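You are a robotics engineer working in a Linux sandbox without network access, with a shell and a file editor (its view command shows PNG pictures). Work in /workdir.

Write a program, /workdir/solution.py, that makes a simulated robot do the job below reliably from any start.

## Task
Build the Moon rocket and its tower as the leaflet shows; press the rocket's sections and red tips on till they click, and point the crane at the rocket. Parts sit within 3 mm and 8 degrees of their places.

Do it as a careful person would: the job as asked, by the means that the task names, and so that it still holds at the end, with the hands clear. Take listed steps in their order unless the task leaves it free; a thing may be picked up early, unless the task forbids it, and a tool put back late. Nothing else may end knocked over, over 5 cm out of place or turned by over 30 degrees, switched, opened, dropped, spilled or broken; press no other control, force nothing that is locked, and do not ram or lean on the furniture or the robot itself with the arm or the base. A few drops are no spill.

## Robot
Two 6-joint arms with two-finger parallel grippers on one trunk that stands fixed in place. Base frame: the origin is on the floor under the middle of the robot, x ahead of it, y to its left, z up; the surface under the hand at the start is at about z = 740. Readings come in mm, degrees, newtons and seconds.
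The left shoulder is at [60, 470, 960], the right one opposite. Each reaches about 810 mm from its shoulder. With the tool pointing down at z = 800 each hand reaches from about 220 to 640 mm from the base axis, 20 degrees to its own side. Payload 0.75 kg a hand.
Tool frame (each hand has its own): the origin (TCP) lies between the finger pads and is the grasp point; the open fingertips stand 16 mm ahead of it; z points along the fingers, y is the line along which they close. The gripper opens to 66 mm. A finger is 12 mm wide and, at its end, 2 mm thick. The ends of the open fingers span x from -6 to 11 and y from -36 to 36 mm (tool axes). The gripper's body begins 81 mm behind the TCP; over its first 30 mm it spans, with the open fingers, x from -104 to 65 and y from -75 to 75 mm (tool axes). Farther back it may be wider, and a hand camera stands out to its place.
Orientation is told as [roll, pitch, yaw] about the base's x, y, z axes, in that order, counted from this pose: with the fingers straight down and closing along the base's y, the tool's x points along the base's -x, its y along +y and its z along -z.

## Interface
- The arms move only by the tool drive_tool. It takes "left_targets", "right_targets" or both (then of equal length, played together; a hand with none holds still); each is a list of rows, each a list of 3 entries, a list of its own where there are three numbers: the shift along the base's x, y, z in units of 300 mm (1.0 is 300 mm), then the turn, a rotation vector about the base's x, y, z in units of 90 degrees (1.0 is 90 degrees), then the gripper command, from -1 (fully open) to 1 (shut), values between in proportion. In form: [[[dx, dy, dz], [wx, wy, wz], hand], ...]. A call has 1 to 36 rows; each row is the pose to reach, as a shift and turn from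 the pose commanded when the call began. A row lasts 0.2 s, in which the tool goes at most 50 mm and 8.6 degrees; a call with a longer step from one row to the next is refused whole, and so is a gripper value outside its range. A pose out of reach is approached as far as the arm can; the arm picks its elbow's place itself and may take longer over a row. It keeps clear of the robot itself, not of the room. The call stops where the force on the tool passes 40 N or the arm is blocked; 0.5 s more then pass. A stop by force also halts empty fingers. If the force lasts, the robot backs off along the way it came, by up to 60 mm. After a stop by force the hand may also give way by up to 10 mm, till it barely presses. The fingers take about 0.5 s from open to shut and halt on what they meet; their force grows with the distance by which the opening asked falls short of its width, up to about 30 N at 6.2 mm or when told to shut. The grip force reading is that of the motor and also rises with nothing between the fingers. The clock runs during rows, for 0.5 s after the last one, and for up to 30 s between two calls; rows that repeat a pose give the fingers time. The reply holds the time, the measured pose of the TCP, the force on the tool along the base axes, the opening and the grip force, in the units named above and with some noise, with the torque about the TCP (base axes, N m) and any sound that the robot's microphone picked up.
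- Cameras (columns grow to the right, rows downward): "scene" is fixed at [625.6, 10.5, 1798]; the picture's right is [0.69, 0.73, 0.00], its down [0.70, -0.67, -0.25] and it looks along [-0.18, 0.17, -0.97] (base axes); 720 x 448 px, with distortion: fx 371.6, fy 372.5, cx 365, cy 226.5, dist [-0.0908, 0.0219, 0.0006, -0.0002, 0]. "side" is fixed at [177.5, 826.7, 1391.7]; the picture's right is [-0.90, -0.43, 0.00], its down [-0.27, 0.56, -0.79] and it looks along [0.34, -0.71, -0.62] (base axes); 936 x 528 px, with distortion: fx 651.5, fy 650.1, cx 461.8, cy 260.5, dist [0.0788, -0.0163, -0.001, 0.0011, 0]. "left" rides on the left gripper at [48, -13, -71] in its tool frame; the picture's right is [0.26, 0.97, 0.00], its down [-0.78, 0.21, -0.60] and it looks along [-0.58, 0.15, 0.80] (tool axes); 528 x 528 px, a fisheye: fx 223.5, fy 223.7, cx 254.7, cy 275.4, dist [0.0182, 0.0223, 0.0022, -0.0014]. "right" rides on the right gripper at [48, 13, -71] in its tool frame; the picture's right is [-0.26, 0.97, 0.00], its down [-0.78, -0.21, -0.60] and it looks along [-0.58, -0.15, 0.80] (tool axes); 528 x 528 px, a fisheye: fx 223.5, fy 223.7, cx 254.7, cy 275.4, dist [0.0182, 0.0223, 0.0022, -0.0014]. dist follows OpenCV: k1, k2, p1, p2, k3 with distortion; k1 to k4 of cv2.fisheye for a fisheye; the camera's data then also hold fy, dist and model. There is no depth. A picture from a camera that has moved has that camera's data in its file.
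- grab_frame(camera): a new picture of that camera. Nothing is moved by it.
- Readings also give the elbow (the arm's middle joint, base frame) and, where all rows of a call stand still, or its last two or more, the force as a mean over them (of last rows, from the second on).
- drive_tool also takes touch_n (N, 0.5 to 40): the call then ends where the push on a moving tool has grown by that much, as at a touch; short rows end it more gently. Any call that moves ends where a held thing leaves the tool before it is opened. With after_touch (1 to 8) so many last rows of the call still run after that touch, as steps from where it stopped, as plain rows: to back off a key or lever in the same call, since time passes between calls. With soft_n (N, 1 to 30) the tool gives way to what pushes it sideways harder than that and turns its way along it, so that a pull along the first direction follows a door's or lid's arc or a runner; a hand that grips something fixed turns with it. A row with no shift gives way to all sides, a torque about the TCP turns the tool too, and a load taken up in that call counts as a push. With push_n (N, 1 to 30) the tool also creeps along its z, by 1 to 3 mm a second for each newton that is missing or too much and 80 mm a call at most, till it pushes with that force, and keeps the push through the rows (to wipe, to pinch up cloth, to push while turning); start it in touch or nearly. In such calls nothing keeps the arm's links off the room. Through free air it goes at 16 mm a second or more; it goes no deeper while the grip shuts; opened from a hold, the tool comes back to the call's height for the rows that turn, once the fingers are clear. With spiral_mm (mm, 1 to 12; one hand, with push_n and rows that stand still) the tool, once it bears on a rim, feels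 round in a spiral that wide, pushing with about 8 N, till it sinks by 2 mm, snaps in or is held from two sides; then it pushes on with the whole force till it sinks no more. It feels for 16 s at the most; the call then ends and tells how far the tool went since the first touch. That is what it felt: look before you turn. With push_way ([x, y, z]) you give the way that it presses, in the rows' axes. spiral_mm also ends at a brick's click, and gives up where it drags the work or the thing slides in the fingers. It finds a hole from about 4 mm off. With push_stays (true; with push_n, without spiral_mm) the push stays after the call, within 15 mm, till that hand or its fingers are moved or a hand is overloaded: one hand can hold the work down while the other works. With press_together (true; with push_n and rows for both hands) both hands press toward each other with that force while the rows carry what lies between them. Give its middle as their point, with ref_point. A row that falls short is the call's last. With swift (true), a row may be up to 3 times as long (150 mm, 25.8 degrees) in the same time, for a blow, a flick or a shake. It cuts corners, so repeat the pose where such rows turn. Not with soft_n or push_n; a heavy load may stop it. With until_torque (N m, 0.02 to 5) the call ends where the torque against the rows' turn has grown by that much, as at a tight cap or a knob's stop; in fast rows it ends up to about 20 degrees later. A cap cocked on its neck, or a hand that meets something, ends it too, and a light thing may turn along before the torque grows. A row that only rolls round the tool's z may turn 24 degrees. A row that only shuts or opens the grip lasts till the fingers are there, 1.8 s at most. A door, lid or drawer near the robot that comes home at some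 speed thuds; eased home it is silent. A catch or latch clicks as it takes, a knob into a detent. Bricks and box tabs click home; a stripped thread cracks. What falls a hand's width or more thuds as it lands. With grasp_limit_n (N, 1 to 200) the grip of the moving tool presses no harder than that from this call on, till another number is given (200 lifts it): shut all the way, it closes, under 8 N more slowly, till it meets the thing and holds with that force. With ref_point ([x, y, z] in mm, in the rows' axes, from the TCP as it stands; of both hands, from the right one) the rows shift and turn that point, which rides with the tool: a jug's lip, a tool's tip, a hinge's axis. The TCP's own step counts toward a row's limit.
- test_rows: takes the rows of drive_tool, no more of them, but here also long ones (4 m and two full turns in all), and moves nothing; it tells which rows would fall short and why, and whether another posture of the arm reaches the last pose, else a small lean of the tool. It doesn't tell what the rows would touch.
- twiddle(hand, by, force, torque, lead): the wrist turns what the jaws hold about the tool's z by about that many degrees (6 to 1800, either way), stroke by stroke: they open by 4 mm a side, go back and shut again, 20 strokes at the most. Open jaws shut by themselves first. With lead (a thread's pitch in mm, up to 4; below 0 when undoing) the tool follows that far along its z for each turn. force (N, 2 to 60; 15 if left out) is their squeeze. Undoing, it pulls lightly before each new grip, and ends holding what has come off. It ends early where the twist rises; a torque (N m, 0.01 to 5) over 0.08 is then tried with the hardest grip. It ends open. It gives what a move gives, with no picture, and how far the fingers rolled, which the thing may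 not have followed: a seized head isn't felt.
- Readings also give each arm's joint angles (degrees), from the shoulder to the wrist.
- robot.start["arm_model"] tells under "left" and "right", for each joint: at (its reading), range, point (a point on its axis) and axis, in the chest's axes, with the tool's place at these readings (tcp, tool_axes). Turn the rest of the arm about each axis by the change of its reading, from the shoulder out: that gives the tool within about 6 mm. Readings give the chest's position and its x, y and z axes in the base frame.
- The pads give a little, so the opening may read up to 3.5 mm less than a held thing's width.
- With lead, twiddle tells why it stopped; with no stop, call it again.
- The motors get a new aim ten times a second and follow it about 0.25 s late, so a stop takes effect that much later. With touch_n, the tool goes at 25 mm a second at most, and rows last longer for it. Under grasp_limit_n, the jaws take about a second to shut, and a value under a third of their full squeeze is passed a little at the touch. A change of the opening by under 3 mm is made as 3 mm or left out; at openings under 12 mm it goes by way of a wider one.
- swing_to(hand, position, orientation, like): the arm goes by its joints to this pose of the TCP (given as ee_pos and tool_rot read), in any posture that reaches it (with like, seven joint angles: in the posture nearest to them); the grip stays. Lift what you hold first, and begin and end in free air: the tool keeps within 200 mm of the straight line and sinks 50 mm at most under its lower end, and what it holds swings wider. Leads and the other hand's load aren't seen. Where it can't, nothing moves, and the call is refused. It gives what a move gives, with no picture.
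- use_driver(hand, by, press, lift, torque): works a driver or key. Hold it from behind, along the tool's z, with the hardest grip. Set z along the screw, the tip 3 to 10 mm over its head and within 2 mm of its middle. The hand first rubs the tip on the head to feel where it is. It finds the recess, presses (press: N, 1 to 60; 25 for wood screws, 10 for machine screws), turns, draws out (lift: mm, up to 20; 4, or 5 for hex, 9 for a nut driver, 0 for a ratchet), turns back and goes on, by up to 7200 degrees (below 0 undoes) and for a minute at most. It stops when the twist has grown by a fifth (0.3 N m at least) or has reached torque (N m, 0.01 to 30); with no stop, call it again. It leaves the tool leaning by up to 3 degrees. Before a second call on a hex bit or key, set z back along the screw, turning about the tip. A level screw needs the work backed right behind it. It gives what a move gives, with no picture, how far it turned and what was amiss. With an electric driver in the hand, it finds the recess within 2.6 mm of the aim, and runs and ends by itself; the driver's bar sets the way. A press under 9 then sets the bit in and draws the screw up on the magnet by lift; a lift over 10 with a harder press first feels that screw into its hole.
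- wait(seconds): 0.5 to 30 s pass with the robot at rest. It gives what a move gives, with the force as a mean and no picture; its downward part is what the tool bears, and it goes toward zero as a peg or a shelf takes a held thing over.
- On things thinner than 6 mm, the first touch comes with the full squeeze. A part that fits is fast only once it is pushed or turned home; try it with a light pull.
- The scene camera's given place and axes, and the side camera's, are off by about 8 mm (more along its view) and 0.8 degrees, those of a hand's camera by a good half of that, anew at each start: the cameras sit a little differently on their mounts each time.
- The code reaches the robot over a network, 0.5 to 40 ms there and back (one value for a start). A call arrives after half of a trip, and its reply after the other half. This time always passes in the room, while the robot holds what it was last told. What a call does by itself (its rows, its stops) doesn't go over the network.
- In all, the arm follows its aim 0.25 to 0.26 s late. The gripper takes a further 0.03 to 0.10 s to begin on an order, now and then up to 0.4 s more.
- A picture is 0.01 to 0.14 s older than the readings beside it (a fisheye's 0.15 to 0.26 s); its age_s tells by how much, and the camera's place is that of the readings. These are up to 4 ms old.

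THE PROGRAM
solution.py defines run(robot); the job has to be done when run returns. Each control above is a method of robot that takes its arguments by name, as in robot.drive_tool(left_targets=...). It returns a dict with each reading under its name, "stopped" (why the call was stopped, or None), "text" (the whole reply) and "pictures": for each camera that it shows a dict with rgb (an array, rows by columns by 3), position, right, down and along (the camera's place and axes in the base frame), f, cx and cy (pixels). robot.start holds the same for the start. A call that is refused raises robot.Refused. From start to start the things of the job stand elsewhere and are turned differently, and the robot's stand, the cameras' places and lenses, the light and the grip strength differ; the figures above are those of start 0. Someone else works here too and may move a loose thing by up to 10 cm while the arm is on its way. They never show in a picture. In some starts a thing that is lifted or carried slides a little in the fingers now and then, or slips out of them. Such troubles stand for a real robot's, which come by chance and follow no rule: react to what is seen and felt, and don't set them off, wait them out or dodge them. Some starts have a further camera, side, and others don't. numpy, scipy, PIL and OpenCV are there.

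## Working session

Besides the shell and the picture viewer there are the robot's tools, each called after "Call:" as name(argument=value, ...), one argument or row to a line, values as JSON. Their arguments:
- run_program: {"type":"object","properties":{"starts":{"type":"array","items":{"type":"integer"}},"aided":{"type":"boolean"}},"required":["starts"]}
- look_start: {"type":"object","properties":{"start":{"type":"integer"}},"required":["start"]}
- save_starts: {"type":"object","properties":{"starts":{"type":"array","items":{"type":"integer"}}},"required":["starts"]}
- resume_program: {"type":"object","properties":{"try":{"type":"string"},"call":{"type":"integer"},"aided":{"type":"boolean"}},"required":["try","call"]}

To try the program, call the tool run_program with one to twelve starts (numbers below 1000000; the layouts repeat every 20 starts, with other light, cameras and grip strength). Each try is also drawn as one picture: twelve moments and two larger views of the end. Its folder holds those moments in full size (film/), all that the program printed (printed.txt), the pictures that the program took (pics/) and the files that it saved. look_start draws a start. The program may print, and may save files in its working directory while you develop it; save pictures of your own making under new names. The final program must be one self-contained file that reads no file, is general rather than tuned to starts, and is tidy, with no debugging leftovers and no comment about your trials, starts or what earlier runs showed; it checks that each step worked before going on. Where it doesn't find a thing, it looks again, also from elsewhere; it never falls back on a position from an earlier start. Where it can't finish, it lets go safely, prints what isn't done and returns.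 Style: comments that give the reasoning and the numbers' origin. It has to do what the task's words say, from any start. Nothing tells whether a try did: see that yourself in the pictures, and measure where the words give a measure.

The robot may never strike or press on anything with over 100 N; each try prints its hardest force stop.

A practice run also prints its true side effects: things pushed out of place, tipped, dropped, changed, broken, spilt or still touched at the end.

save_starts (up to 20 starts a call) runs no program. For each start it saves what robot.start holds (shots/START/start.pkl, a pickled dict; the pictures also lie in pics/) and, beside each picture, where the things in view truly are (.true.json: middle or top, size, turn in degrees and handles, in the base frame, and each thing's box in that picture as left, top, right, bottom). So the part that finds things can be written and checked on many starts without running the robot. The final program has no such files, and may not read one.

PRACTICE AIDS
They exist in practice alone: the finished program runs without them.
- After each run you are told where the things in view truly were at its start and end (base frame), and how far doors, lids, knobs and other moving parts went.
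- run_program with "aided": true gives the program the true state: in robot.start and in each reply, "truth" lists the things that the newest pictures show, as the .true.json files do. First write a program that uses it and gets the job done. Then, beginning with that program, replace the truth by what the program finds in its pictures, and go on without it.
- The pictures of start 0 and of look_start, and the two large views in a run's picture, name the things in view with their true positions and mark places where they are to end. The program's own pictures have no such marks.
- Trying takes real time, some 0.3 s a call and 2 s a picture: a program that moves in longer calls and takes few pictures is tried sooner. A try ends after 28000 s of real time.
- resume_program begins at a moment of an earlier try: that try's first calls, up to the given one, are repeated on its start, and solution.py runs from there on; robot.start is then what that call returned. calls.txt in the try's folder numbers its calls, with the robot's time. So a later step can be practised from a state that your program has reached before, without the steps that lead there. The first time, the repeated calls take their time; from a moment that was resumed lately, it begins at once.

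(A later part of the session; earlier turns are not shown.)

```bash
cd /workdir && cat src/a_geom.py src/b_solids.py src/c_models.py
```

```text
import collections
import contextlib
import functools
import itertools

import cv2
import numpy as np
from scipy.ndimage import gaussian_filter1d
from scipy.optimize import least_squares
from scipy.spatial import ConvexHull
from scipy.spatial.transform import Rotation


# ------------------------------------------------------------------ poses
# A pose is a 4 x 4 matrix; lengths are in mm, angles in degrees unless noted.

def pose(place=(0, 0, 0), axes=None):
    T = np.eye(4)
    T[:3, 3] = place
    if axes is not None:
        T[:3, :3] = axes
    return T


def shift(x=0.0, y=0.0, z=0.0):
    return pose((x, y, z))


def rotation(vector):
    """The matrix of a rotation vector in radians."""
    return cv2.Rodrigues(np.asarray(vector, float))[0]


def rotation_vector(matrix):
    return Rotation.from_matrix(matrix).as_rotvec()


def turn(axis, angle):
    return pose(axes=rotation(np.eye(3)["xyz".index(axis)] * np.radians(angle)))


def upright(x, y, z, yaw=0.0):
    return shift(x, y, z) @ turn("z", yaw)


def inverse(T):
    return pose(-T[:3, :3].T @ T[:3, 3], T[:3, :3].T)


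def apply(T, points):
    return np.asarray(points, float) @ T[:3, :3].T + T[:3, 3]


def nudge(T, step):
    """Shifts a pose by step[:3] and turns it about its origin by step[3:] (radians, outer axes)."""
    return pose(T[:3, 3] + step[:3], rotation(step[3:]) @ T[:3, :3])


def gap(T, U):
    """The step that nudges T onto U."""
    return np.r_[U[:3, 3] - T[:3, 3], rotation_vector(U[:3, :3] @ T[:3, :3].T)]


def norm(v):
    return np.linalg.norm(v, axis=-1)


def unit(v):
    return v / (norm(v)[..., None] + 1e-12)


def bearing(v):
    return np.degrees(np.arctan2(v[1], v[0]))


def yaw_of(T):
    return bearing(T[:2, 0])


def lean_of(T):
    return np.degrees(np.arccos(np.clip(T[2, 2], -1, 1)))


def lies(body):
    return lean_of(body.T) > 30


def wrap(angle, period=360.0):
    return (angle + period / 2) % period - period / 2


def spread(x=0.0, y=0.0, z=0.0, roll=0.0, pitch=0.0, yaw=0.0):
    """Standard deviations (mm, degrees) as a matrix whose columns are the free steps of a pose."""
    sigma = np.r_[x, y, z, np.radians([roll, pitch, yaw])]
    return np.diag(sigma)[:, sigma > 0]


def spread_about(pivot, T, *sigmas):
    """The spread of a pose T that may shift along and turn about the axes of another pose."""
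    steps = np.kron(np.eye(2), pivot[:3, :3]) @ spread(*sigmas)
    steps[:3] += np.cross(steps[3:].T, T[:3, 3] - pivot[:3, 3]).T
    return steps


class Frame:
    """Something with a pose T, which may ride on a parent."""

    def __init__(self, T, parent=None):
        self.parent = parent
        self.T = T

    @property
    def T(self):
        return self.local if self.parent is None else self.parent.T @ self.local

    @T.setter
    def T(self, T):
        self.local = T if self.parent is None else inverse(self.parent.T) @ T

    def attach(self, parent):
        T = self.T
        self.parent = parent
        self.T = T

    def rides(self, other):
        return self is other or (self.parent is not None and self.parent.rides(other))
# ------------------------------------------------------------------ solids
# Things are modelled as convex solids. Rays cast at them tell which edges a
# camera sees and what colours lie on both sides of each edge.

# Typical colours (RGB) in the pictures, and how far a picture may differ from them: red plastic is
# glossy, bare metal mirrors its surroundings, and past the table anything may be behind an edge.
PAINTS = {
    "wood": (215, 183, 138, 1.3), "green": (110, 145, 112, 1), "blue": (92, 122, 165, 1),
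    "grey": (152, 155, 152, 1), "slate": (92, 91, 88, 1.3), "white": (220, 216, 195, 1),
    "black": (45, 44, 42, 2), "red": (165, 62, 46, 2), "orange": (200, 112, 50, 1.5),
    "yellow": (220, 188, 72, 1.3), "steel": (190, 190, 185, 1.5), "mirror": (120, 120, 115, 3),
    "hand": (32, 29, 24, 1.5), "slot": (60, 65, 60, 2), "lattice": (110, 52, 46, 2),
    "unknown": (170, 160, 145, 3),
}
PAINT = {name: index for index, name in enumerate(PAINTS)}
PAINT_LOG = np.log(np.array([paint[:3] for paint in PAINTS.values()]) + 6)
PAINT_SLACK = np.array([paint[3] for paint in PAINTS.values()], float)
# Highlights bleach a strong colour, so the stronger a hue is the more it varies.
HUE_SLACK = 0.1 * PAINT_SLACK + 0.45 * norm(PAINT_LOG - PAINT_LOG.mean(1, keepdims=True))
STEP, DARK_LINE, YELLOW_LINE = range(3)


def segment(a, b, spacing=1.5):
    """Points along a straight edge, with their tangents."""
    a, b = np.asarray(a, float), np.asarray(b, float)
    count = max(1, int(round(norm(b - a) / spacing)))
    along = (np.arange(count)[:, None] + 0.5) / count
    return a + along * (b - a), np.tile(unit(b - a), (count, 1))


def circle(x, y, z, radius, spacing=1.5):
    count = max(12, 4 * int(round(radius * np.pi / 2 / spacing)))
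    angle = (np.arange(count) + 0.5) * 2 * np.pi / count
    cos, sin = np.cos(angle), np.sin(angle)
    return np.c_[x + radius * cos, y + radius * sin, z + 0 * cos], np.c_[-sin, cos, 0 * cos]


class Cone:
    """An upright cylinder or cone frustum."""

    def __init__(self, z0, z1, r0, r1, paint, top=None, x=0.0, y=0.0):
        self.z0, self.z1, self.r0, self.r1 = z0, z1, r0, r1
        self.slope = (r1 - r0) / (z1 - z0)
        self.axis = np.array([x, y, 0.0])
        self.paint, self.top = PAINT[paint], PAINT[top or paint]
        self.creases = [circle(x, y, z0, r0), circle(x, y, z1, r1)]
        self.corners = np.vstack([points for points, _ in self.creases])

    def edges(self, eye):
        x, y, z = eye - self.axis
        cos = (self.r0 + self.slope * (z - self.z0)) / (np.hypot(x, y) + 1e-9)
        if abs(cos) >= 1:
            return self.creases
        angles = np.arctan2(y, x) + np.array([-1, 1]) * np.arccos(cos)
        return self.creases + [
            segment(self.axis + (self.r0 * c, self.r0 * s, self.z0), self.axis + (self.r1 * c, self.r1 * s, self.z1))
            for c, s in zip(np.cos(angles), np.sin(angles))]

    def hit(self, eye, rays):
        """Distance (inf for a miss), surface normal and paint where each ray enters."""
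        eye = eye - self.axis
        dz = np.where(abs(rays[:, 2]) < 1e-9, 1e-9, rays[:, 2])
        ends = np.sort(np.c_[(self.z0 - eye[2]) / dz, (self.z1 - eye[2]) / dz])
        radius, growth = self.r0 + self.slope * (eye[2] - self.z0), self.slope * dz
        a = rays[:, 0] ** 2 + rays[:, 1] ** 2 - growth ** 2 + 1e-12
        b = rays[:, :2] @ eye[:2] - radius * growth
        square = b * b - a * (eye[:2] @ eye[:2] - radius ** 2)
        root = np.sqrt(np.maximum(square, 0))
        # A ray steeper than the wall (a < 0) crosses it only once.
        enter = np.where((a > 0) | (growth > 0), (-b - root) / a, -np.inf)
        leave = np.where((a > 0) | (growth < 0), (-b + root) / a, np.inf)
        flat = ends[:, 0] > enter
        depth = np.maximum(enter, ends[:, 0])
        normal = np.c_[unit(eye[:2] + depth[:, None] * rays[:, :2]), np.full(len(rays), -self.slope)]
        normal = np.where(flat[:, None], np.outer(-np.sign(dz), (0, 0, 1)), unit(normal))
        met = (square > 0) & (depth > 0) & (depth < np.minimum(leave, ends[:, 1]))
        return np.where(met, depth, np.inf), normal, np.where(flat, self.top, self.paint)

    def distance(self, points):
        """A lower bound of the distance from the solid; negative inside."""
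        z = points[:, 2]
        wall = norm(points[:, :2] - self.axis[:2]) - self.r0 - self.slope * (np.clip(z, self.z0, self.z1) - self.z0)
        return np.maximum(wall / np.hypot(1, self.slope), np.maximum(self.z0 - z, z - self.z1))


class Hull:
    """The convex hull of some corners."""

    def __init__(self, corners, paint, top=None):
        self.corners = np.array(corners, float)
        hull = ConvexHull(self.corners)
        self.planes = hull.equations[np.unique(hull.equations.round(5), axis=0, return_index=True)[1]]
        self.paints = np.where(self.planes[:, 2] > 0.7, PAINT[top or paint], PAINT[paint])
        creases = {tuple(sorted(np.delete(face, k)))
                   for i, face in enumerate(hull.simplices) for k, j in enumerate(hull.neighbors[i])
                   if hull.equations[i, :3] @ hull.equations[j, :3] < 0.999}
        self.creases = [segment(*self.corners[list(pair)]) for pair in sorted(creases)]

    def edges(self, eye):
        return self.creases

    def hit(self, eye, rays):
        height = self.planes[:, :3] @ eye + self.planes[:, 3]
        rate = rays @ self.planes[:, :3].T + 1e-12
        cross = -height / rate
        enter = np.where(rate < 0, cross, -np.inf)
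        face, depth = enter.argmax(1), enter.max(1)
        met = (depth > 0) & (depth < np.where(rate > 0, cross, np.inf).min(1))
        return np.where(met, depth, np.inf), self.planes[face, :3], self.paints[face]

    def distance(self, points):
        return (points @ self.planes[:, :3].T + self.planes[:, 3]).max(1)


def box(x0, x1, y0, y1, z0, z1, paint, top=None, yaw=0.0):
    return Hull(apply(turn("z", yaw), list(itertools.product((x0, x1), (y0, y1), (z0, z1)))), paint, top)


def lathe(*rings):
    """Cones through rings (z, radius, paint of the wall below this ring[, paint of its top])."""
    return [Cone(low[0], high[0], low[1], high[1], *high[2:])
            for low, high in zip(rings, rings[1:]) if high[0] > low[0]]


class Shape:
    """Solids, and painted lines on them as (points, tangents, kind).

    Of a rounded shape only the outline counts, since its own creases show no sharp edges.
    doubt is how far (mm) an edge of the true thing may seem to lie from the model's."""

    def __init__(self, solids, lines=(), rounded=False, doubt=0.1):
        self.solids, self.lines, self.rounded, self.doubt = solids, list(lines), rounded, doubt
        corners = np.vstack([solid.corners for solid in solids])
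        self.low, self.high = corners.min(0), corners.max(0)
        self.middle = (self.low + self.high) / 2
        self.radius, self.radius_xy = norm(corners - self.middle).max(), norm(corners[:, :2]).max()

    def distance(self, points):
        return np.min([solid.distance(points) for solid in self.solids], axis=0)

    def skin(self, spacing):
        """Points that cover the surface, about spacing apart."""
        found = []
        for solid in self.solids:
            ranges = zip(solid.corners.min(0), solid.corners.max(0))
            grid = np.array(list(itertools.product(*(np.linspace(a, b, 2 + int((b - a) / spacing)) for a, b in ranges))))
            depth = solid.distance(grid)
            found.append(grid[(depth < 0.01) & (depth > -0.7 * spacing)])
            found += [points[::int(spacing / 1.5)] for points, _ in solid.creases]
        found = np.vstack(found)
        return found[np.unique(np.round(found * 1.5 / spacing), axis=0, return_index=True)[1]]


class Body(Frame):
    """A shape at a pose."""

    def __init__(self, name, shape, T, parent=None):
        super().__init__(T, parent)
        self.name, self.shape = name, shape

    def distance(self, points):
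        return self.shape.distance(apply(inverse(self.T), points))


def cast(bodies, eye, rays):
    """For each ray the first thing met: distance, body index (-1: the table or beyond), normal, paint."""
    table = np.where(rays[:, 2] < -1e-3, (TABLE_Z - eye[2]) / np.minimum(rays[:, 2], -1e-3), 1e4)
    depth, index = table + 2, np.full(len(rays), -1)
    normal = np.tile((0.0, 0.0, 1.0), (len(rays), 1))
    paint = np.where(table < 450, PAINT["wood"], PAINT["unknown"])
    for i, body in enumerate(bodies):
        T = body.T
        local_eye, axes, middle = apply(inverse(T), eye), T[:3, :3], apply(T, body.shape.middle) - eye
        near = np.flatnonzero(middle @ middle - np.maximum(rays @ middle, 0) ** 2 < body.shape.radius ** 2)
        local_rays = rays[near] @ axes
        for solid in body.shape.solids if len(near) else ():
            d, n, p = solid.hit(local_eye, local_rays)
            first = d < depth[near]
            at = near[first]
            depth[at], index[at], normal[at], paint[at] = d[first], i, n[first] @ axes.T, p[first]
    return depth, index, normal, paint


# ------------------------------------------------------------------ the kit
# Dimensions are measured from pictures of the kit. A part's origin is the middle of its foot.

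TABLE_Z, TRAY_FLOOR, PAD_TOP = 740.0, 4.0, 22.0
WORK_AREA = (200.0, -650.0), (800.0, 650.0)  # the corners of what the arms can reach of the table
ROCKET_X, TOWER_X, BOOSTER_OFFSET = 40.0, -75.0, 44.5  # along the pad's length
FIN_RADIUS = 41.2  # from the rocket's axis to the middle of a fin whose rail is in its slot


def round_peg(z0, z1, radius, bevel=0.8):
    return lathe((z0, radius), (z1 - bevel, radius, "white"), (z1, radius - bevel, "white"))


def square_peg(z0, z1, half, paint, place=np.eye(4)):
    rings = (half, z0), (half, z1 - 1), (half - 1, z1)
    return Hull(apply(place, [(a * r, b * r, z) for a in (-1, 1) for b in (-1, 1) for r, z in rings]), paint)


def pad_shape():
    z = PAD_TOP
    solids = [box(-114, 114, -74.3, 74.3, 0, z, "slate", "grey"), Cone(z, z + 0.02, 36.7, 36.7, "slate", x=ROCKET_X),
              Hull(apply(upright(ROCKET_X, 0, z, 45), box(-9.1, 9.1, -9.1, 9.1, 0, 9.9, "white").corners), "white"),
              box(TOWER_X - 7, TOWER_X + 7, -7, 7, z, z + 11.9, "white")]
    solids += [Cone(z, z + 11.9, 5.9, 5.9, "white", x=ROCKET_X + side * BOOSTER_OFFSET) for side in (-1, 1)]
    lines = [(*circle(ROCKET_X, 0, z, 65.8), YELLOW_LINE)]
    lines += [(*segment((k * 230 / 12, -71, z), (k * 230 / 12, 71, z), 4), DARK_LINE) for k in range(-5, 6)]
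    lines += [(*segment((-111, k * 150 / 8, z), (111, k * 150 / 8, z), 4), DARK_LINE) for k in range(-3, 4)]
    return Shape(solids, lines, doubt=0.25)


def tray_shape(paint):
    solids = [box(-136, 136, -106, 106, 0.6, TRAY_FLOOR, paint)]
    for yaw, (out, along) in zip((0, 90, 180, 270), ((140, 110), (110, 140)) * 2):
        rim = (out - 0.6, 0.5), (out - 0.2, 8.6), (out - 3.5, 8.6), (out - 5, 0.5)
        solids.append(Hull(apply(turn("z", yaw), [(x, side * (along - 11), z) for x, z in rim for side in (-1, 1)]), paint))
    return Shape(solids, rounded=True, doubt=0.7)


def leaflet_shape():
    """A card that faces its -x and leans back by 22 degrees against a prop."""
    return Shape([Hull([(x, y, z) for y in (-215, 215) for x, z in ((0, 0), (111, 275), (150, 0))], "white")])


def stand_shape():
    """The plate that both arms are bolted to."""
    return Shape([box(-400, 185, -650, 650, 700, 835, "unknown")])


def tail_shape():
    """The four T-slots are drawn as dark inlays."""
    solids = lathe((0, 30.1), (32.2, 30.1, "mirror"), (34.2, 28.1, "mirror", "white")) + round_peg(34.2, 43.1, 12.1)
    neck = [(x, y, z) for y in (-2.33, 2.33) for x, z in ((18.4, 0), (30.12, 0), (30.12, 32.2), (28.1, 34.22), (18.4, 34.22))]
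    for yaw in (0, 90, 180, 270):
        solids += [box(13.8, 18.4, -4.3, 4.3, 33, 34.22, "slot", yaw=yaw), Hull(apply(turn("z", yaw), neck), "slot")]
    return Shape(solids)


def fin_shape():
    plate = [(x, y, z) for y in (-1.9, 1.9) for x, z in ((-23.1, 0), (27.1, 0), (27.1, 16.9), (5.2, 33.2), (-23.1, 33.2))]
    return Shape([Hull(plate, "red"), box(-27.1, -23.1, -3.9, 3.9, 0, 33.2, "red")])


def tower_shape():
    return Shape([box(-13.2, 13.2, -13.2, 13.2, z0, z1, paint)
                  for z0, z1, paint in ((0, 14, "red"), (14, 97.3, "lattice"), (97.3, 100.2, "red"))]
                 + [square_peg(100.2, 112, 6.9, "red")])


def crane_shape():
    return Shape([box(-13, 13, -13, 13, 0, 29.8, "yellow"), box(-29.9, -13, -8.8, 8.8, 14.4, 28.5, "grey"),
                  box(13, 79.3, -4.2, 4.2, 20.4, 29, "yellow")])


def finger_shapes(side):
    """The blade and the knuckle of a finger, from its inner face at the tip; side is the sign of its y."""
    def blade(z):
        back = 16 - z
        return [(x, side * y, z) for x in (7.4 + 0.198 * back, -2.4 - 0.354 * back)
                for y in (0.25 + 0.095 * back, 2.2 + 0.428 * back)]

    knuckle = [(x, side * y, z) for y in (5.5, 31)
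               for x, z in ((19, -37), (29, -43), (31, -53), (26, -63), (22, -85), (-26, -85), (-30, -54), (10, -54))]
    return Shape([Hull(blade(16) + blade(-55), "hand")], rounded=True), Shape([Hull(knuckle, "hand")])


FINGERS = {side: finger_shapes(side) for side in (-1, 1)}
# The outline of the last 12 mm of a blade, seen along the line of closing.
FINGER_END = np.array([(x, 0, z) for points, _ in FINGERS[1][0].solids[0].creases for x, _, z in points if z > 4])
RAIL = Shape([box(-35, 20, -80, 80, -103, -74, "hand")])  # what the fingers slide on
SHAPES = {
    "tail": tail_shape(),
    "fin": fin_shape(),
    "first": Shape(lathe((0, 25.1), (75.7, 25.1, "white"), (80.4, 25.1, "mirror", "white")) + round_peg(80.4, 89.3, 11.9)),
    "booster": Shape(lathe((0, 13), (12.6, 13, "mirror"), (99.1, 13, "white")) + round_peg(99.1, 106.9, 7),
                     [(*circle(0, 0, z, 13), DARK_LINE) for z in (35.6, 59.7, 83.8)]),
    "tip": Shape(lathe((0, 12.9), *((z, r, "red") for z, r in ((7.8, 12.9), (12.7, 12.55), (17.6, 11.5), (22.4, 9.6),
                                                                (26.3, 7.6), (29.7, 5.2), (33.6, 1)))), rounded=True),
    "ring": Shape(lathe((0, 25.1), (16.2, 25.1, "black", "slate")) + round_peg(16.2, 25.2, 12.1)),
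    "second": Shape(lathe((0, 25.1), (8.6, 25.1, "white"), (13.2, 25.1, "orange"), (44.4, 25.1, "white"), (56.6, 17.6, "white"))
                    + round_peg(56.6, 65.4, 9)),
    "third": Shape(lathe((0, 17.5), (7, 17.5, "black"), (28.1, 17.5, "white"), (39.6, 12.6, "white")) + round_peg(39.6, 47.4, 7),
                   [(*circle(0, 0, 25.9, 17.5), DARK_LINE)]),
    "capsule": Shape(lathe((0, 12.5), (17.6, 12.5, "mirror"), (27.3, 7.4, "mirror", "steel")) + round_peg(27.3, 33.9, 3.7, 0.5)),
    "escape": Shape(lathe((0, 7.4), (11.2, 7.4, "orange")) + lathe((11.2, 5.8), (23.9, 5.8, "white"), (32.5, 1.2, "orange"))),
    "tower": tower_shape(),
    "crane": crane_shape(),
}
```

```bash
cd /workdir && cat src/d_vision.py src/e_arm.py
```

```text
# ------------------------------------------------------------------ pictures

class Picture(Frame):
    """A picture with its lens. T is the camera's pose (right, down, along), as read at first."""

    def __init__(self, data):
        self.data = data
        self.rgb = np.asarray(data["rgb"], np.float32)
        u, _, v = np.linalg.svd(np.c_[data["right"], data["down"], data["along"]])
        self.read = pose(data["position"], u @ v)
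        super().__init__(self.read)
        self.focal = float(data["f"])
        self.fisheye = data.get("model") == "fisheye"
        self.fingers = []

    def freeze(self, anchor=None):
        """Leaves a hand's picture where it was taken, as seen from an anchor or the room, and the fingers in it too."""
        self.attach(anchor)
        for finger in self.fingers:
            finger.attach(self)

    def project(self, points):
        T = self.T
        x, y, z = np.moveaxis((points - T[:3, 3]) @ T[:3, :3], -1, 0)
        k = self.data.get("dist", np.zeros(5))
        if self.fisheye:
            r = np.hypot(x, y) + 1e-9
            angle = np.minimum(np.arctan2(r, z), 1.5)
            a2 = angle * angle
            scale = angle * (1 + a2 * (k[0] + a2 * (k[1] + a2 * (k[2] + a2 * k[3])))) / r
            x, y = x * scale, y * scale
        else:
            x, y = x / np.maximum(z, 1), y / np.maximum(z, 1)
            r2 = np.minimum(x * x + y * y, 2)
            scale = 1 + r2 * (k[0] + r2 * (k[1] + r2 * k[4]))
            x, y = (x * scale + 2 * k[2] * x * y + k[3] * (r2 + 2 * x * x),
                    y * scale + 2 * k[3] * x * y + k[2] * (r2 + 2 * y * y))
        return np.stack([self.focal * x + self.data["cx"], self.data.get("fy", self.focal) * y + self.data["cy"]], -1)

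    def rays(self, pixels):
        """The directions that pixels look along, in the base frame."""
        lens = np.array([[self.focal, 0, self.data["cx"]], [0, self.data.get("fy", self.focal), self.data["cy"]], [0, 0, 1]])
        undistort = cv2.fisheye.undistortPoints if self.fisheye else cv2.undistortPoints
        flat = undistort(pixels.reshape(-1, 1, 2).astype(float), lens, np.array(self.data.get("dist", np.zeros(5)), float))
        return unit(np.c_[flat[:, 0], np.ones(len(flat))]) @ self.T[:3, :3].T

    def shows(self, pixels, margin=6):
        rows, columns = self.rgb.shape[:2]
        inside = np.all((pixels > margin) & (pixels < (columns - margin, rows - margin)), axis=-1)
        if self.fisheye:  # the lens's image circle is as wide as the picture
            inside &= norm(pixels - (self.data["cx"], self.data["cy"])) < columns / 2 - margin
        return inside

    def sample(self, pixels, image=None):
        """Colours at pixels given as an array of rows x columns x 2."""
        image = self.rgb if image is None else image
        return cv2.remap(image, pixels.astype(np.float32), None, cv2.INTER_LINEAR, borderMode=cv2.BORDER_REPLICATE)


class Edges:
    """The edges of some bodies that a picture should show, one sample every few pixels."""

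    FIELDS = "owner group kind local tangent contrast slack weight".split()

    def __init__(self, picture, bodies, wanted, spacing=3.0):
        self.picture, self.bodies = picture, bodies + picture.fingers
        eye = picture.T[:3, 3]
        runs = []
        for body in wanted:
            local_eye = apply(inverse(body.T), eye)
            lines = [(*edge, STEP) for solid in body.shape.solids for edge in solid.edges(local_eye)]
            runs += [(self.bodies.index(body), *line) for line in lines + body.shape.lines]
        sizes = [len(run[1]) for run in runs]
        self.owner, self.kind = (np.repeat([run[k] for run in runs], sizes) for k in (0, 3))
        self.local, self.tangent = (np.vstack([run[k] for run in runs]) for k in (1, 2))
        self.group = np.repeat(np.arange(len(runs)), sizes)
        self.contrast, self.slack, self.weight = np.zeros((sum(sizes), 3)), np.ones((sum(sizes), 2)), np.ones(sum(sizes))
        self.place()
        strides = np.r_[0, np.minimum(norm(np.diff(self.pixels, axis=0)), spacing)]
        self.keep(picture.shows(self.pixels) & (np.diff(np.cumsum(strides) // spacing, prepend=-1) > 0))
        self.judge()

    def keep(self, mask):
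        for field in self.FIELDS:
            setattr(self, field, getattr(self, field)[mask])
        self.place()

    def place(self):
        """Projects the samples. 'across' is how far (px) an edge moves for each mm that it is shifted."""
        poses = np.array([body.T for body in self.bodies])[self.owner]
        self.points = np.einsum("nij,nj->ni", poses[:, :3, :3], self.local) + poses[:, :3, 3]
        tangent = np.einsum("nij,nj->ni", poses[:, :3, :3], self.tangent)
        self.sight = self.points - self.picture.T[:3, 3]
        self.side = unit(np.cross(self.sight, tangent))
        self.pixels, ahead, beside = self.picture.project(self.points + 0.1 * np.stack([0 * tangent, tangent, self.side]))
        self.along = unit(ahead - self.pixels)
        self.normal = self.along[:, ::-1] * (-1, 1)
        rate = 10 * ((beside - self.pixels) * self.normal).sum(1)
        self.normal *= np.sign(rate)[:, None]
        self.across = self.side * abs(rate)[:, None]
        self.doubt = np.array([body.shape.doubt for body in self.bodies])[self.owner] * abs(rate)

    def judge(self):
        """Casts rays 0.3 and 2.2 px to both sides: drops hidden samples, and distrusts crowded ones."""
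        offsets = np.array([-2.2, -0.3, 0.3, 2.2])[:, None, None] / self.picture.focal
        rays = unit(unit(self.sight) + offsets * self.side).reshape(-1, 3)
        found = cast(self.bodies, self.picture.T[:3, 3], rays)
        far_a, a, b, far_b = zip(*(np.split(field, 4) for field in found))
        distance = norm(self.sight)
        own = [(hit[1] == self.owner) & (abs(hit[0] - distance) < 2 + 0.03 * distance) for hit in (a, b)]
        free = np.minimum(a[0], b[0]) > 0.97 * distance - 2
        # Light comes from above, so tops are brighter than walls.
        shade = [PAINT_LOG[hit[3]] + np.log(0.65 + 0.35 * np.maximum(hit[2][:, 2:], 0)) for hit in (a, b)]
        self.contrast = shade[1] - shade[0]
        self.slack = np.c_[0.3 * np.maximum(PAINT_SLACK[a[3]], PAINT_SLACK[b[3]]) + 0.45 * abs(self.contrast.mean(1)),
                           np.hypot(HUE_SLACK[a[3]], HUE_SLACK[b[3]])]
        rounded = np.array([body.shape.rounded for body in self.bodies] + [False])

        def alike(p, q):
            smooth = ((p[2] * q[2]).sum(1) > 0.85) & (abs(p[0] - q[0]) < 0.08 * p[0])
            return (p[1] == q[1]) & (p[3] == q[3]) & (smooth | rounded[p[1]])

        self.weight = np.where(alike(a, far_a) & alike(b, far_b), 1.0, 0.15)
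        faint = (self.kind == DARK_LINE) & (norm(self.across) < 1.15)  # thinner than half a pixel
        self.keep((own[0] | own[1]) & free & ~faint & (alike(a, b) == (self.kind != STEP)))

    def rates(self, free):
        """How far (px) each sample moves for a unit step of each column of the spreads of the free things."""
        rates = 0
        for thing, sigma in free.items():
            sign = np.array([body.rides(thing) - self.picture.rides(thing) for body in self.bodies])[self.owner]
            rates = rates + np.c_[self.across, np.cross(self.points - thing.T[:3, 3], self.across)] @ sigma * sign[:, None]
        return rates

    def precision(self, doubt):
        """Each sample scatters by 0.3 px, and all along one edge may share a bias of 0.15 px and the model's error."""
        return self.weight / (0.3 ** 2 + (0.15 ** 2 + doubt ** 2) * np.bincount(self.group, self.weight)[self.group])

    def search(self, reach):
        """Finds what could be each edge within reach (px): offsets and likelihoods, samples x candidates."""
        offsets = np.arange(-2 * int(reach) - 10, 2 * int(reach) + 11) / 2
        line = self.pixels[:, None] + offsets[:, None] * self.normal[:, None]
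        colour = np.mean([self.picture.sample(line + k * self.along[:, None]) for k in (-1, 0, 1)], axis=0)
        level = gaussian_filter1d(colour.mean(2), 4, axis=1) + 25
        response = norm(gaussian_filter1d(colour, 1.4, axis=1, order=1)) / level / 0.035
        for kind, channel, width, faint in ((DARK_LINE, (0.33, 0.33, 0.33), 2.2, 0.0012),
                                            (YELLOW_LINE, (-0.5, -0.5, 1), 3.6, 0.0015)):
            rows = self.kind == kind
            ridge = gaussian_filter1d(colour[rows] @ channel, width, axis=1, order=2, truncate=6)
            response[rows] = np.maximum(ridge, 0) / level[rows] / faint
        before, here, after = response[:, 7:-9], response[:, 8:-8], response[:, 9:-7]
        peak = (here > before) & (here >= after)
        likely = np.where(peak, here ** 2 / (here ** 2 + 1), 0)
        # The change of colour across a true edge is about what the two paints give.
        logs = np.log(colour + 6)
        miss = logs[:, 12:-4] - logs[:, 4:-12] - self.contrast[:, None]
        bright = miss.mean(2)
        cost = (bright / self.slack[:, :1]) ** 2 + (norm(miss - bright[..., None]) / self.slack[:, 1:]) ** 2
        likely *= np.where(self.kind[:, None] == STEP, 0.08 + 0.92 * np.exp(-cost / 2), 1)
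        where = offsets[8:-8] + 0.25 * (after - before) / np.maximum(2 * here - before - after, 1e-9) * peak
        best = np.argsort(-likely, axis=1)[:, :2 + int(reach) // 3]
        return np.take_along_axis(where, best, 1), np.take_along_axis(likely, best, 1)


def agreement(found, moved, blur):
    """Shares of the candidates, and each sample's support, once the model's edges have moved so far (px)."""
    where, likely = found
    share = likely * np.exp(-0.5 * ((where - moved[..., None]) / np.reshape(blur, (-1, 1))) ** 2)
    return share, share.sum(-1)


def settle(found, rates, weight, vote, prior, start, blurs):
    """Least squares with soft matches, from coarse to fine. Returns the steps, their information and a score."""
    x = start
    for blur in blurs:
        share, support = agreement(found, rates @ x, blur)
        aim = (share * found[0]).sum(1) / (support + 1e-9)
        w = weight * support / (support + 0.15) * np.minimum(1, 1.7 * blurs[-1] / blur)
        information = rates.T @ (rates * w[:, None]) + np.eye(len(x))
        x = np.linalg.solve(information, rates.T @ (w * aim) - prior)
    support = agreement(found, rates @ x, blurs[-1])[1]
    return x, information, (vote * np.log1p(support / 0.15)).sum() * 0.5 - 0.5 * ((x + prior) ** 2).sum()


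class Fit:
    """Moves things until the edges of the wanted bodies lie on those in some pictures.

    free maps each thing that may move (a body, a hand, the camera) to the spread of its pose;
    what rides on it moves along. The spreads in linked share their columns, which come first."""

    def __init__(self, pictures, bodies, wanted, free, linked=None, reach=(6, 3), guesses=0):
        linked = linked or {}
        ends = np.cumsum([max([0] + [sigma.shape[1] for sigma in linked.values()])]
                         + [sigma.shape[1] for sigma in free.values()])
        self.free = {thing: np.zeros((6, ends[-1])) for thing in [*linked, *free]}
        for thing, sigma in linked.items():
            self.free[thing][:, :ends[0]] = sigma
        for (thing, sigma), first, last in zip(free.items(), ends, ends[1:]):
            self.free[thing][:, first:last] = sigma
        self.before = {thing: thing.local for thing in self.free}
        self.x, self.information, self.support = np.zeros(ends[-1]), np.eye(ends[-1]), None
        for number, pixels in enumerate(reach):
            self.edges = [Edges(picture, bodies, wanted, spacing=3.0 if pixels < 8 else 5.0) for picture in pictures if wanted]
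            self.edges = [edges for edges in self.edges if len(edges.owner)]
            if not self.edges:
                break
            found = np.concatenate([edges.search(pixels) for edges in self.edges], axis=1)
            rates = np.vstack([edges.rates(self.free) for edges in self.edges])
            # A roughly modelled edge pulls little, but that it is matched at all counts as much as for any other.
            weight, vote = np.hstack([(edges.precision(edges.doubt), edges.precision(0)) for edges in self.edges])
            doubt = np.concatenate([edges.doubt for edges in self.edges])
            guessing = guesses and (number == 0 or pixels > 12)
            widest = max(1.5, pixels / 6) if guessing else pixels / 2
            finest = max(0.7, pixels / 16)  # over a long way, the edges don't move quite in proportion
            blurs = np.hypot(np.r_[np.geomspace(widest, finest, 6 + int(pixels) // 2), finest, finest][:, None], 0.7 * doubt)
            # Where all is about right as it is, a wide blur may only lure the fit away to other edges.
            results = [settle(found, rates, weight, vote, self.x, 0 * self.x, blurs[first:]) for first in (0, -4)]
            # All is guessed at once, then the free things alone, whose few edges count for little beside the others'.
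            for kept in sorted({0, ends[0]} - {ends[-1]}) if guessing else ():
                trials = np.random.default_rng(0).normal(size=(guesses, len(self.x))) * np.linspace(0, 1.3, guesses)[:, None]
                trials[:, :kept] = max(results, key=lambda result: result[2])[0][:kept]
                some = slice(None, None, 1 + len(weight) // 250)
                support = agreement(found[:, some], trials @ rates[some].T, widest)[1]
                results += [settle(found, rates, weight, vote, self.x, start, blurs)
                            for start in trials[np.argsort(-np.log1p(support / 0.15) @ vote[some])[:5]]]
            step, self.information, _ = max(results, key=lambda result: result[2])
            self.support = agreement(found, rates @ step, blurs[-1])[1]
            self.x = self.x + step
            for thing, sigma in self.free.items():
                thing.T = nudge(thing.T, sigma @ step)

    def undo(self):
        for thing, local in self.before.items():
            thing.local = local

    def seen(self, *bodies):
        """The share of these bodies' expected edges that the pictures bear out, and their number.

        Thin lines don't count: from afar they are too faint, and a grid also fits when it is a square off."""
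        weight = np.concatenate([[]] + [edges.weight * (edges.kind != DARK_LINE)
                                        * np.array([body in bodies for body in edges.bodies])[edges.owner] for edges in self.edges])
        return (weight @ (self.support > 0.15) / weight.sum(), weight.sum()) if weight.any() else (0.0, 0.0)
# ------------------------------------------------------------------ the arm's chain

OPEN = 66.0
TOOL_DOWN = pose(axes=np.diag([-1.0, 1.0, -1.0]))


def tool_pose(place, angles):
    """A pose from the position and the roll, pitch and yaw of the readings."""
    return pose(place, Rotation.from_euler("xyz", angles, degrees=True).as_matrix()) @ TOOL_DOWN


class Chain:
    """One arm's kinematics, with its lengths and ranges from robot.start["arm_model"].

    The six angles (radians) are the heading of the arm, the pitch of the upper arm from upright,
    the elbow, the forearm's roll, the wrist's pitch and the tool's roll, the same way round for both arms."""

    def __init__(self, model, chest):
        joints = [0, 1, 3, 4, 5, 6]  # the third entry of the model is a joint that these arms lack
        points, at = np.array(model["point"]) + chest, np.radians(model["at"])
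        self.shoulder = points[1]
        self.upper, self.fore = norm(points[3] - points[1]), norm(points[5] - points[3])
        self.hand = norm(np.array(model["tcp"]) + chest - points[5])
        # The upper arm is cranked: shoulder and elbow aren't in line with its joint's zero.
        self.crank = np.arccos((points[3, 2] - points[1, 2]) / self.upper)
        heading = at[0] * model["axis"][0][2]
        self.crank *= np.sign((points[3] - points[1])[:2] @ (np.cos(heading), np.sin(heading)))
        self.crank -= at[1]
        self.limits = np.radians(model["range"])[joints]

    def frames(self, q):
        """Each joint's point and axis, and the tool's pose."""
        def about(axis, angle):
            return rotation(np.eye(3)[axis] * angle)

        waist = about(2, q[0])
        elbow = self.shoulder + waist @ about(1, q[1] + self.crank) @ (0, 0, self.upper)
        fore = waist @ about(1, q[1] + q[2] - np.pi / 2)
        wrist = elbow + fore[:, 0] * self.fore
        rolled = fore @ about(0, q[3])
        hand = rolled @ about(1, q[4]) @ about(0, q[5])
        tool = pose(wrist + hand[:, 0] * self.hand, np.c_[-hand[:, 2], hand[:, 1], hand[:, 0]])
        points = np.array([self.shoulder, self.shoulder, elbow, wrist, wrist, wrist])
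        axes = np.array([(0, 0, 1), waist[:, 1], waist[:, 1], fore[:, 0], rolled[:, 1], hand[:, 0]])
        return points, axes, tool

    def jacobian(self, q):
        points, axes, tool = self.frames(q)
        return np.c_[np.cross(axes, tool[:3, 3] - points), axes].T

    def burden(self, q):
        """The torques (N m) that the links' weights put on the joints, from a guess at their masses."""
        points, axes, tool = self.frames(q)
        links = (1, (points[1] + points[2]) / 2, 7.8), (2, 0.4 * points[2] + 0.6 * points[3], 7.2), \
            (5, points[3] + 90 * tool[:3, 2] - 10 * tool[:3, 0], 6.5)  # the last joint before it, its middle, N
        return sum((np.cross(middle - points, (0, 0, -weight / 1000)) * axes).sum(1) * (np.arange(6) <= joint)
                   for joint, middle, weight in links)

    def wrist(self, T):
        return T[..., :3, 3] - self.hand * T[..., :3, 2] - self.shoulder

    def stretch(self, T):
        """The wrist's distance from the shoulder, as a share of the longest."""
        return norm(self.wrist(T)) / (self.upper + self.fore)

    def angles(self, T):
        """The angles for one or many tool poses. Too far a wrist gives an all but straight arm.

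        The elbow is up and the wrist's pitch positive, so no way between two postures crosses a singular one."""
        wrist = self.wrist(T)
        far = np.minimum(norm(wrist), 0.998 * (self.upper + self.fore))
        heading, rise = np.arctan2(wrist[..., 1], wrist[..., 0]), np.arctan2(wrist[..., 2], norm(wrist[..., :2]))
        upper = rise + np.arccos(np.clip((self.upper ** 2 + far ** 2 - self.fore ** 2) / (2 * self.upper * far), -1, 1))
        fore = rise - np.arccos(np.clip((self.fore ** 2 + far ** 2 - self.upper ** 2) / (2 * self.fore * far), -1, 1))
        along = np.stack([np.cos(heading) * np.cos(fore), np.sin(heading) * np.cos(fore), np.sin(fore)], -1)
        left = np.stack([-np.sin(heading), np.cos(heading), 0 * heading], -1)
        hand = np.stack([along, left, np.cross(along, left)], -2) @ T[..., :3, :3]
        lift = np.pi / 2 - upper - self.crank
        return np.stack([heading, lift, np.pi / 2 - fore - lift, np.arctan2(hand[..., 1, 2], -hand[..., 2, 2]),
                         np.arccos(np.clip(hand[..., 0, 2], -1, 1)), np.arctan2(hand[..., 0, 1], -hand[..., 0, 0])], -1)


class Arm(Frame):
    """An arm with its hand. T is the tool's true pose, as far as the pictures have told it."""

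    # What makes the readings wrong: offsets of the six joints, of the shoulder's place and of the
    # tool, and a small remainder that changes with the posture.
    DOUBT = np.r_[np.radians([1.2, 1, 1, 2.5, 2.5, 3.5]), 4, 4, 4, 0.7, 0.7, 0.7, np.radians([0.2, 0.2, 0.2]),
                  0.9, 0.9, 0.9, np.radians([0.2, 0.2, 0.2])]
    REMAINDER = slice(15, 21)
    # Measured from commands and readings: a joint hangs by SAG for each N m that it bears, and friction lets it
    # trail its command whichever way it last went, by PLAY and by DRAG for each N m.
    SAG = np.radians([0, 0.185, 0.165, 1, 0.45, 0])
    PLAY = np.radians([0.25, 0.2, 0.35, 0.08, 0.06, 0.25])
    DRAG = np.radians([0, 0.075, 0, 0, 0, 0])
    # N mm for each radian that a joint is kept from its command, from the force readings in a press.
    STIFFNESS = 1000 * np.array([85, 265, 227, 54, 70, 20])

    def __init__(self, hand, start):
        self.hand, self.side = hand, 1 if hand == "left" else -1
        model, chest = start["arm_model"][hand], np.array(start["chest position"])
        self.chain = Chain(model, chest)
        self.error = np.zeros(len(self.DOUBT))
        super().__init__(np.eye(4))
        tool = pose(np.array(model["tcp"]) + chest, Rotation.from_matrix(np.array(model["tool_axes"]).T).as_matrix())
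        self.given_mount = inverse(tool) @ Picture(start["pictures"][hand]).read
        self.mount = self.given_mount
        self.held, self.opening = None, OPEN
        self.read(start)
        self.take_over(self.chain.frames(self.q)[2], sure=False)
        # The camera sits a little off its told place (4 mm, half a degree); the fingers in its picture show how.
        picture = self.mounted(Picture(start["pictures"][hand]))
        Fit([picture], [], picture.fingers[:4:2], {picture: spread(4, 4, 4, 0.35, 0.35, 0.35)}, None, (30, 10, 4), 3000)
        self.mount = picture.local

    def mounted(self, picture):
        """Makes a picture of this hand's camera ride on the hand, with the fingers as they are now."""
        picture.parent, picture.local = self, self.mount
        picture.fingers = [Body("finger", shape, self.T @ shift(0, side * self.width / 2, 0), self)
                           for side in (-1, 1) for shape in FINGERS[side]] + [Body("rail", RAIL, self.T, self)]
        return picture

    def take_over(self, command, sure):
        """Goes on from a command that the robot has set by itself."""
        self.command, self.sure, self.slack, self.bias = command, sure, np.zeros(6), np.zeros(6)

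    def lead(self, q, slack):
        """How far the command must lead the joints, when they have taken up this share (-1 to 1) of their play."""
        burden = self.chain.burden(q)
        return -self.SAG * burden + slack * (self.PLAY + self.DRAG * abs(burden))

    def read(self, reply):
        self.width, self.force = reply[self.hand + "_gripper_width"], np.array(reply[self.hand + "_wrist_force"])
        self.locate(tool_pose(reply[self.hand + "_ee_pos"], reply[self.hand + "_tool_rot"]))

    def locate(self, reading=None):
        if reading is not None:
            self.q = self.chain.angles(reading)
        self.T = self.tool_at(self.q)

    def tool_at(self, q):
        """The tool's true pose where the joints read q."""
        joints, place, tool, remainder = np.split(self.error, (6, 9, 15))
        return nudge(self.chain.frames(q + joints)[2] @ nudge(np.eye(4), tool), remainder + np.r_[place, 0, 0, 0])

    def angles(self, T):
        """What the joints must read for the tool to be truly at T (one pose or many)."""
        joints, place, tool, remainder = np.split(self.error, (6, 9, 15))
        T = T.copy()
        T[..., :3, 3] -= place + remainder[:3]
        T[..., :3, :3] = rotation(-remainder[3:]) @ T[..., :3, :3]
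        return self.chain.angles(T @ inverse(nudge(np.eye(4), tool))) - joints

    def sensitivity(self):
        """The step of the tool's pose for a unit of each error."""
        return np.c_[self.chain.jacobian(self.q + self.error[:6]), np.eye(6, 3), np.kron(np.eye(2), self.T[:3, :3]),
                     np.eye(6)]

    def feasible(self, q):
        """The nearest angles within the joints' ranges, with a degree to spare for the lead of the command."""
        return np.clip(q, *(self.chain.limits + np.radians([1, -1])).T)

    def line(self, start, goal, stride):
        """Joint angles along a straight way between poses, in steps of at most stride (mm, or sixths of a degree)."""
        step = gap(start, goal)
        count = int(max(norm(step[:3]), 6 * np.degrees(norm(step[3:]))) / stride) + 1
        return list(self.feasible(self.angles(np.array([nudge(start, step * k / count) for k in range(1, count + 1)]))))

    def sweep(self, start, goal):
        """Joint angles that turn evenly from one posture to another, in steps well within a row's limit."""
        step = goal - start
        rates = np.array([self.chain.jacobian(start + share * step) @ step for share in (0, 0.25, 0.5, 0.75, 1)])
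        count = int(max(norm(rates[:, :3]).max() / 28, np.degrees(max(norm(rates[:, 3:]).max(), abs(step).max())) / 5.5)) + 1
        return [start + step * k / count for k in range(1, count + 1)]

    def yielding(self):
        """How far each joint's command must be set off for the tool to push straight down with 1 N.

        Simply commanding a lower pose would push sideways too, by up to half as much."""
        return -self.chain.jacobian(self.q)[2] / self.STIFFNESS

    def commands(self, path, push=0.0):
        """The poses to command so that the joints read these angles in spite of their friction, pushing down (N)."""
        # The robot misses each command by 0.1 degrees or so. A joint that is right already is better left to stick.
        moving = abs(np.array(path) - self.q).max(0) > np.radians(0.06)
        poses, before, pushed = [], self.q, push * self.yielding()
        for q in path:
            self.slack = moving * np.clip(self.slack + (q - before) / np.radians(0.03), -1, 1)
            poses.append(self.chain.frames(q + pushed + self.bias + self.lead(q, self.slack))[2])
            before = q
        return poses

    def row(self, T):
        step = gap(self.command, T)
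        return [list(step[:3] / 300), list(np.degrees(step[3:]) / 90), float(1 - 2 * self.opening / OPEN)]
```

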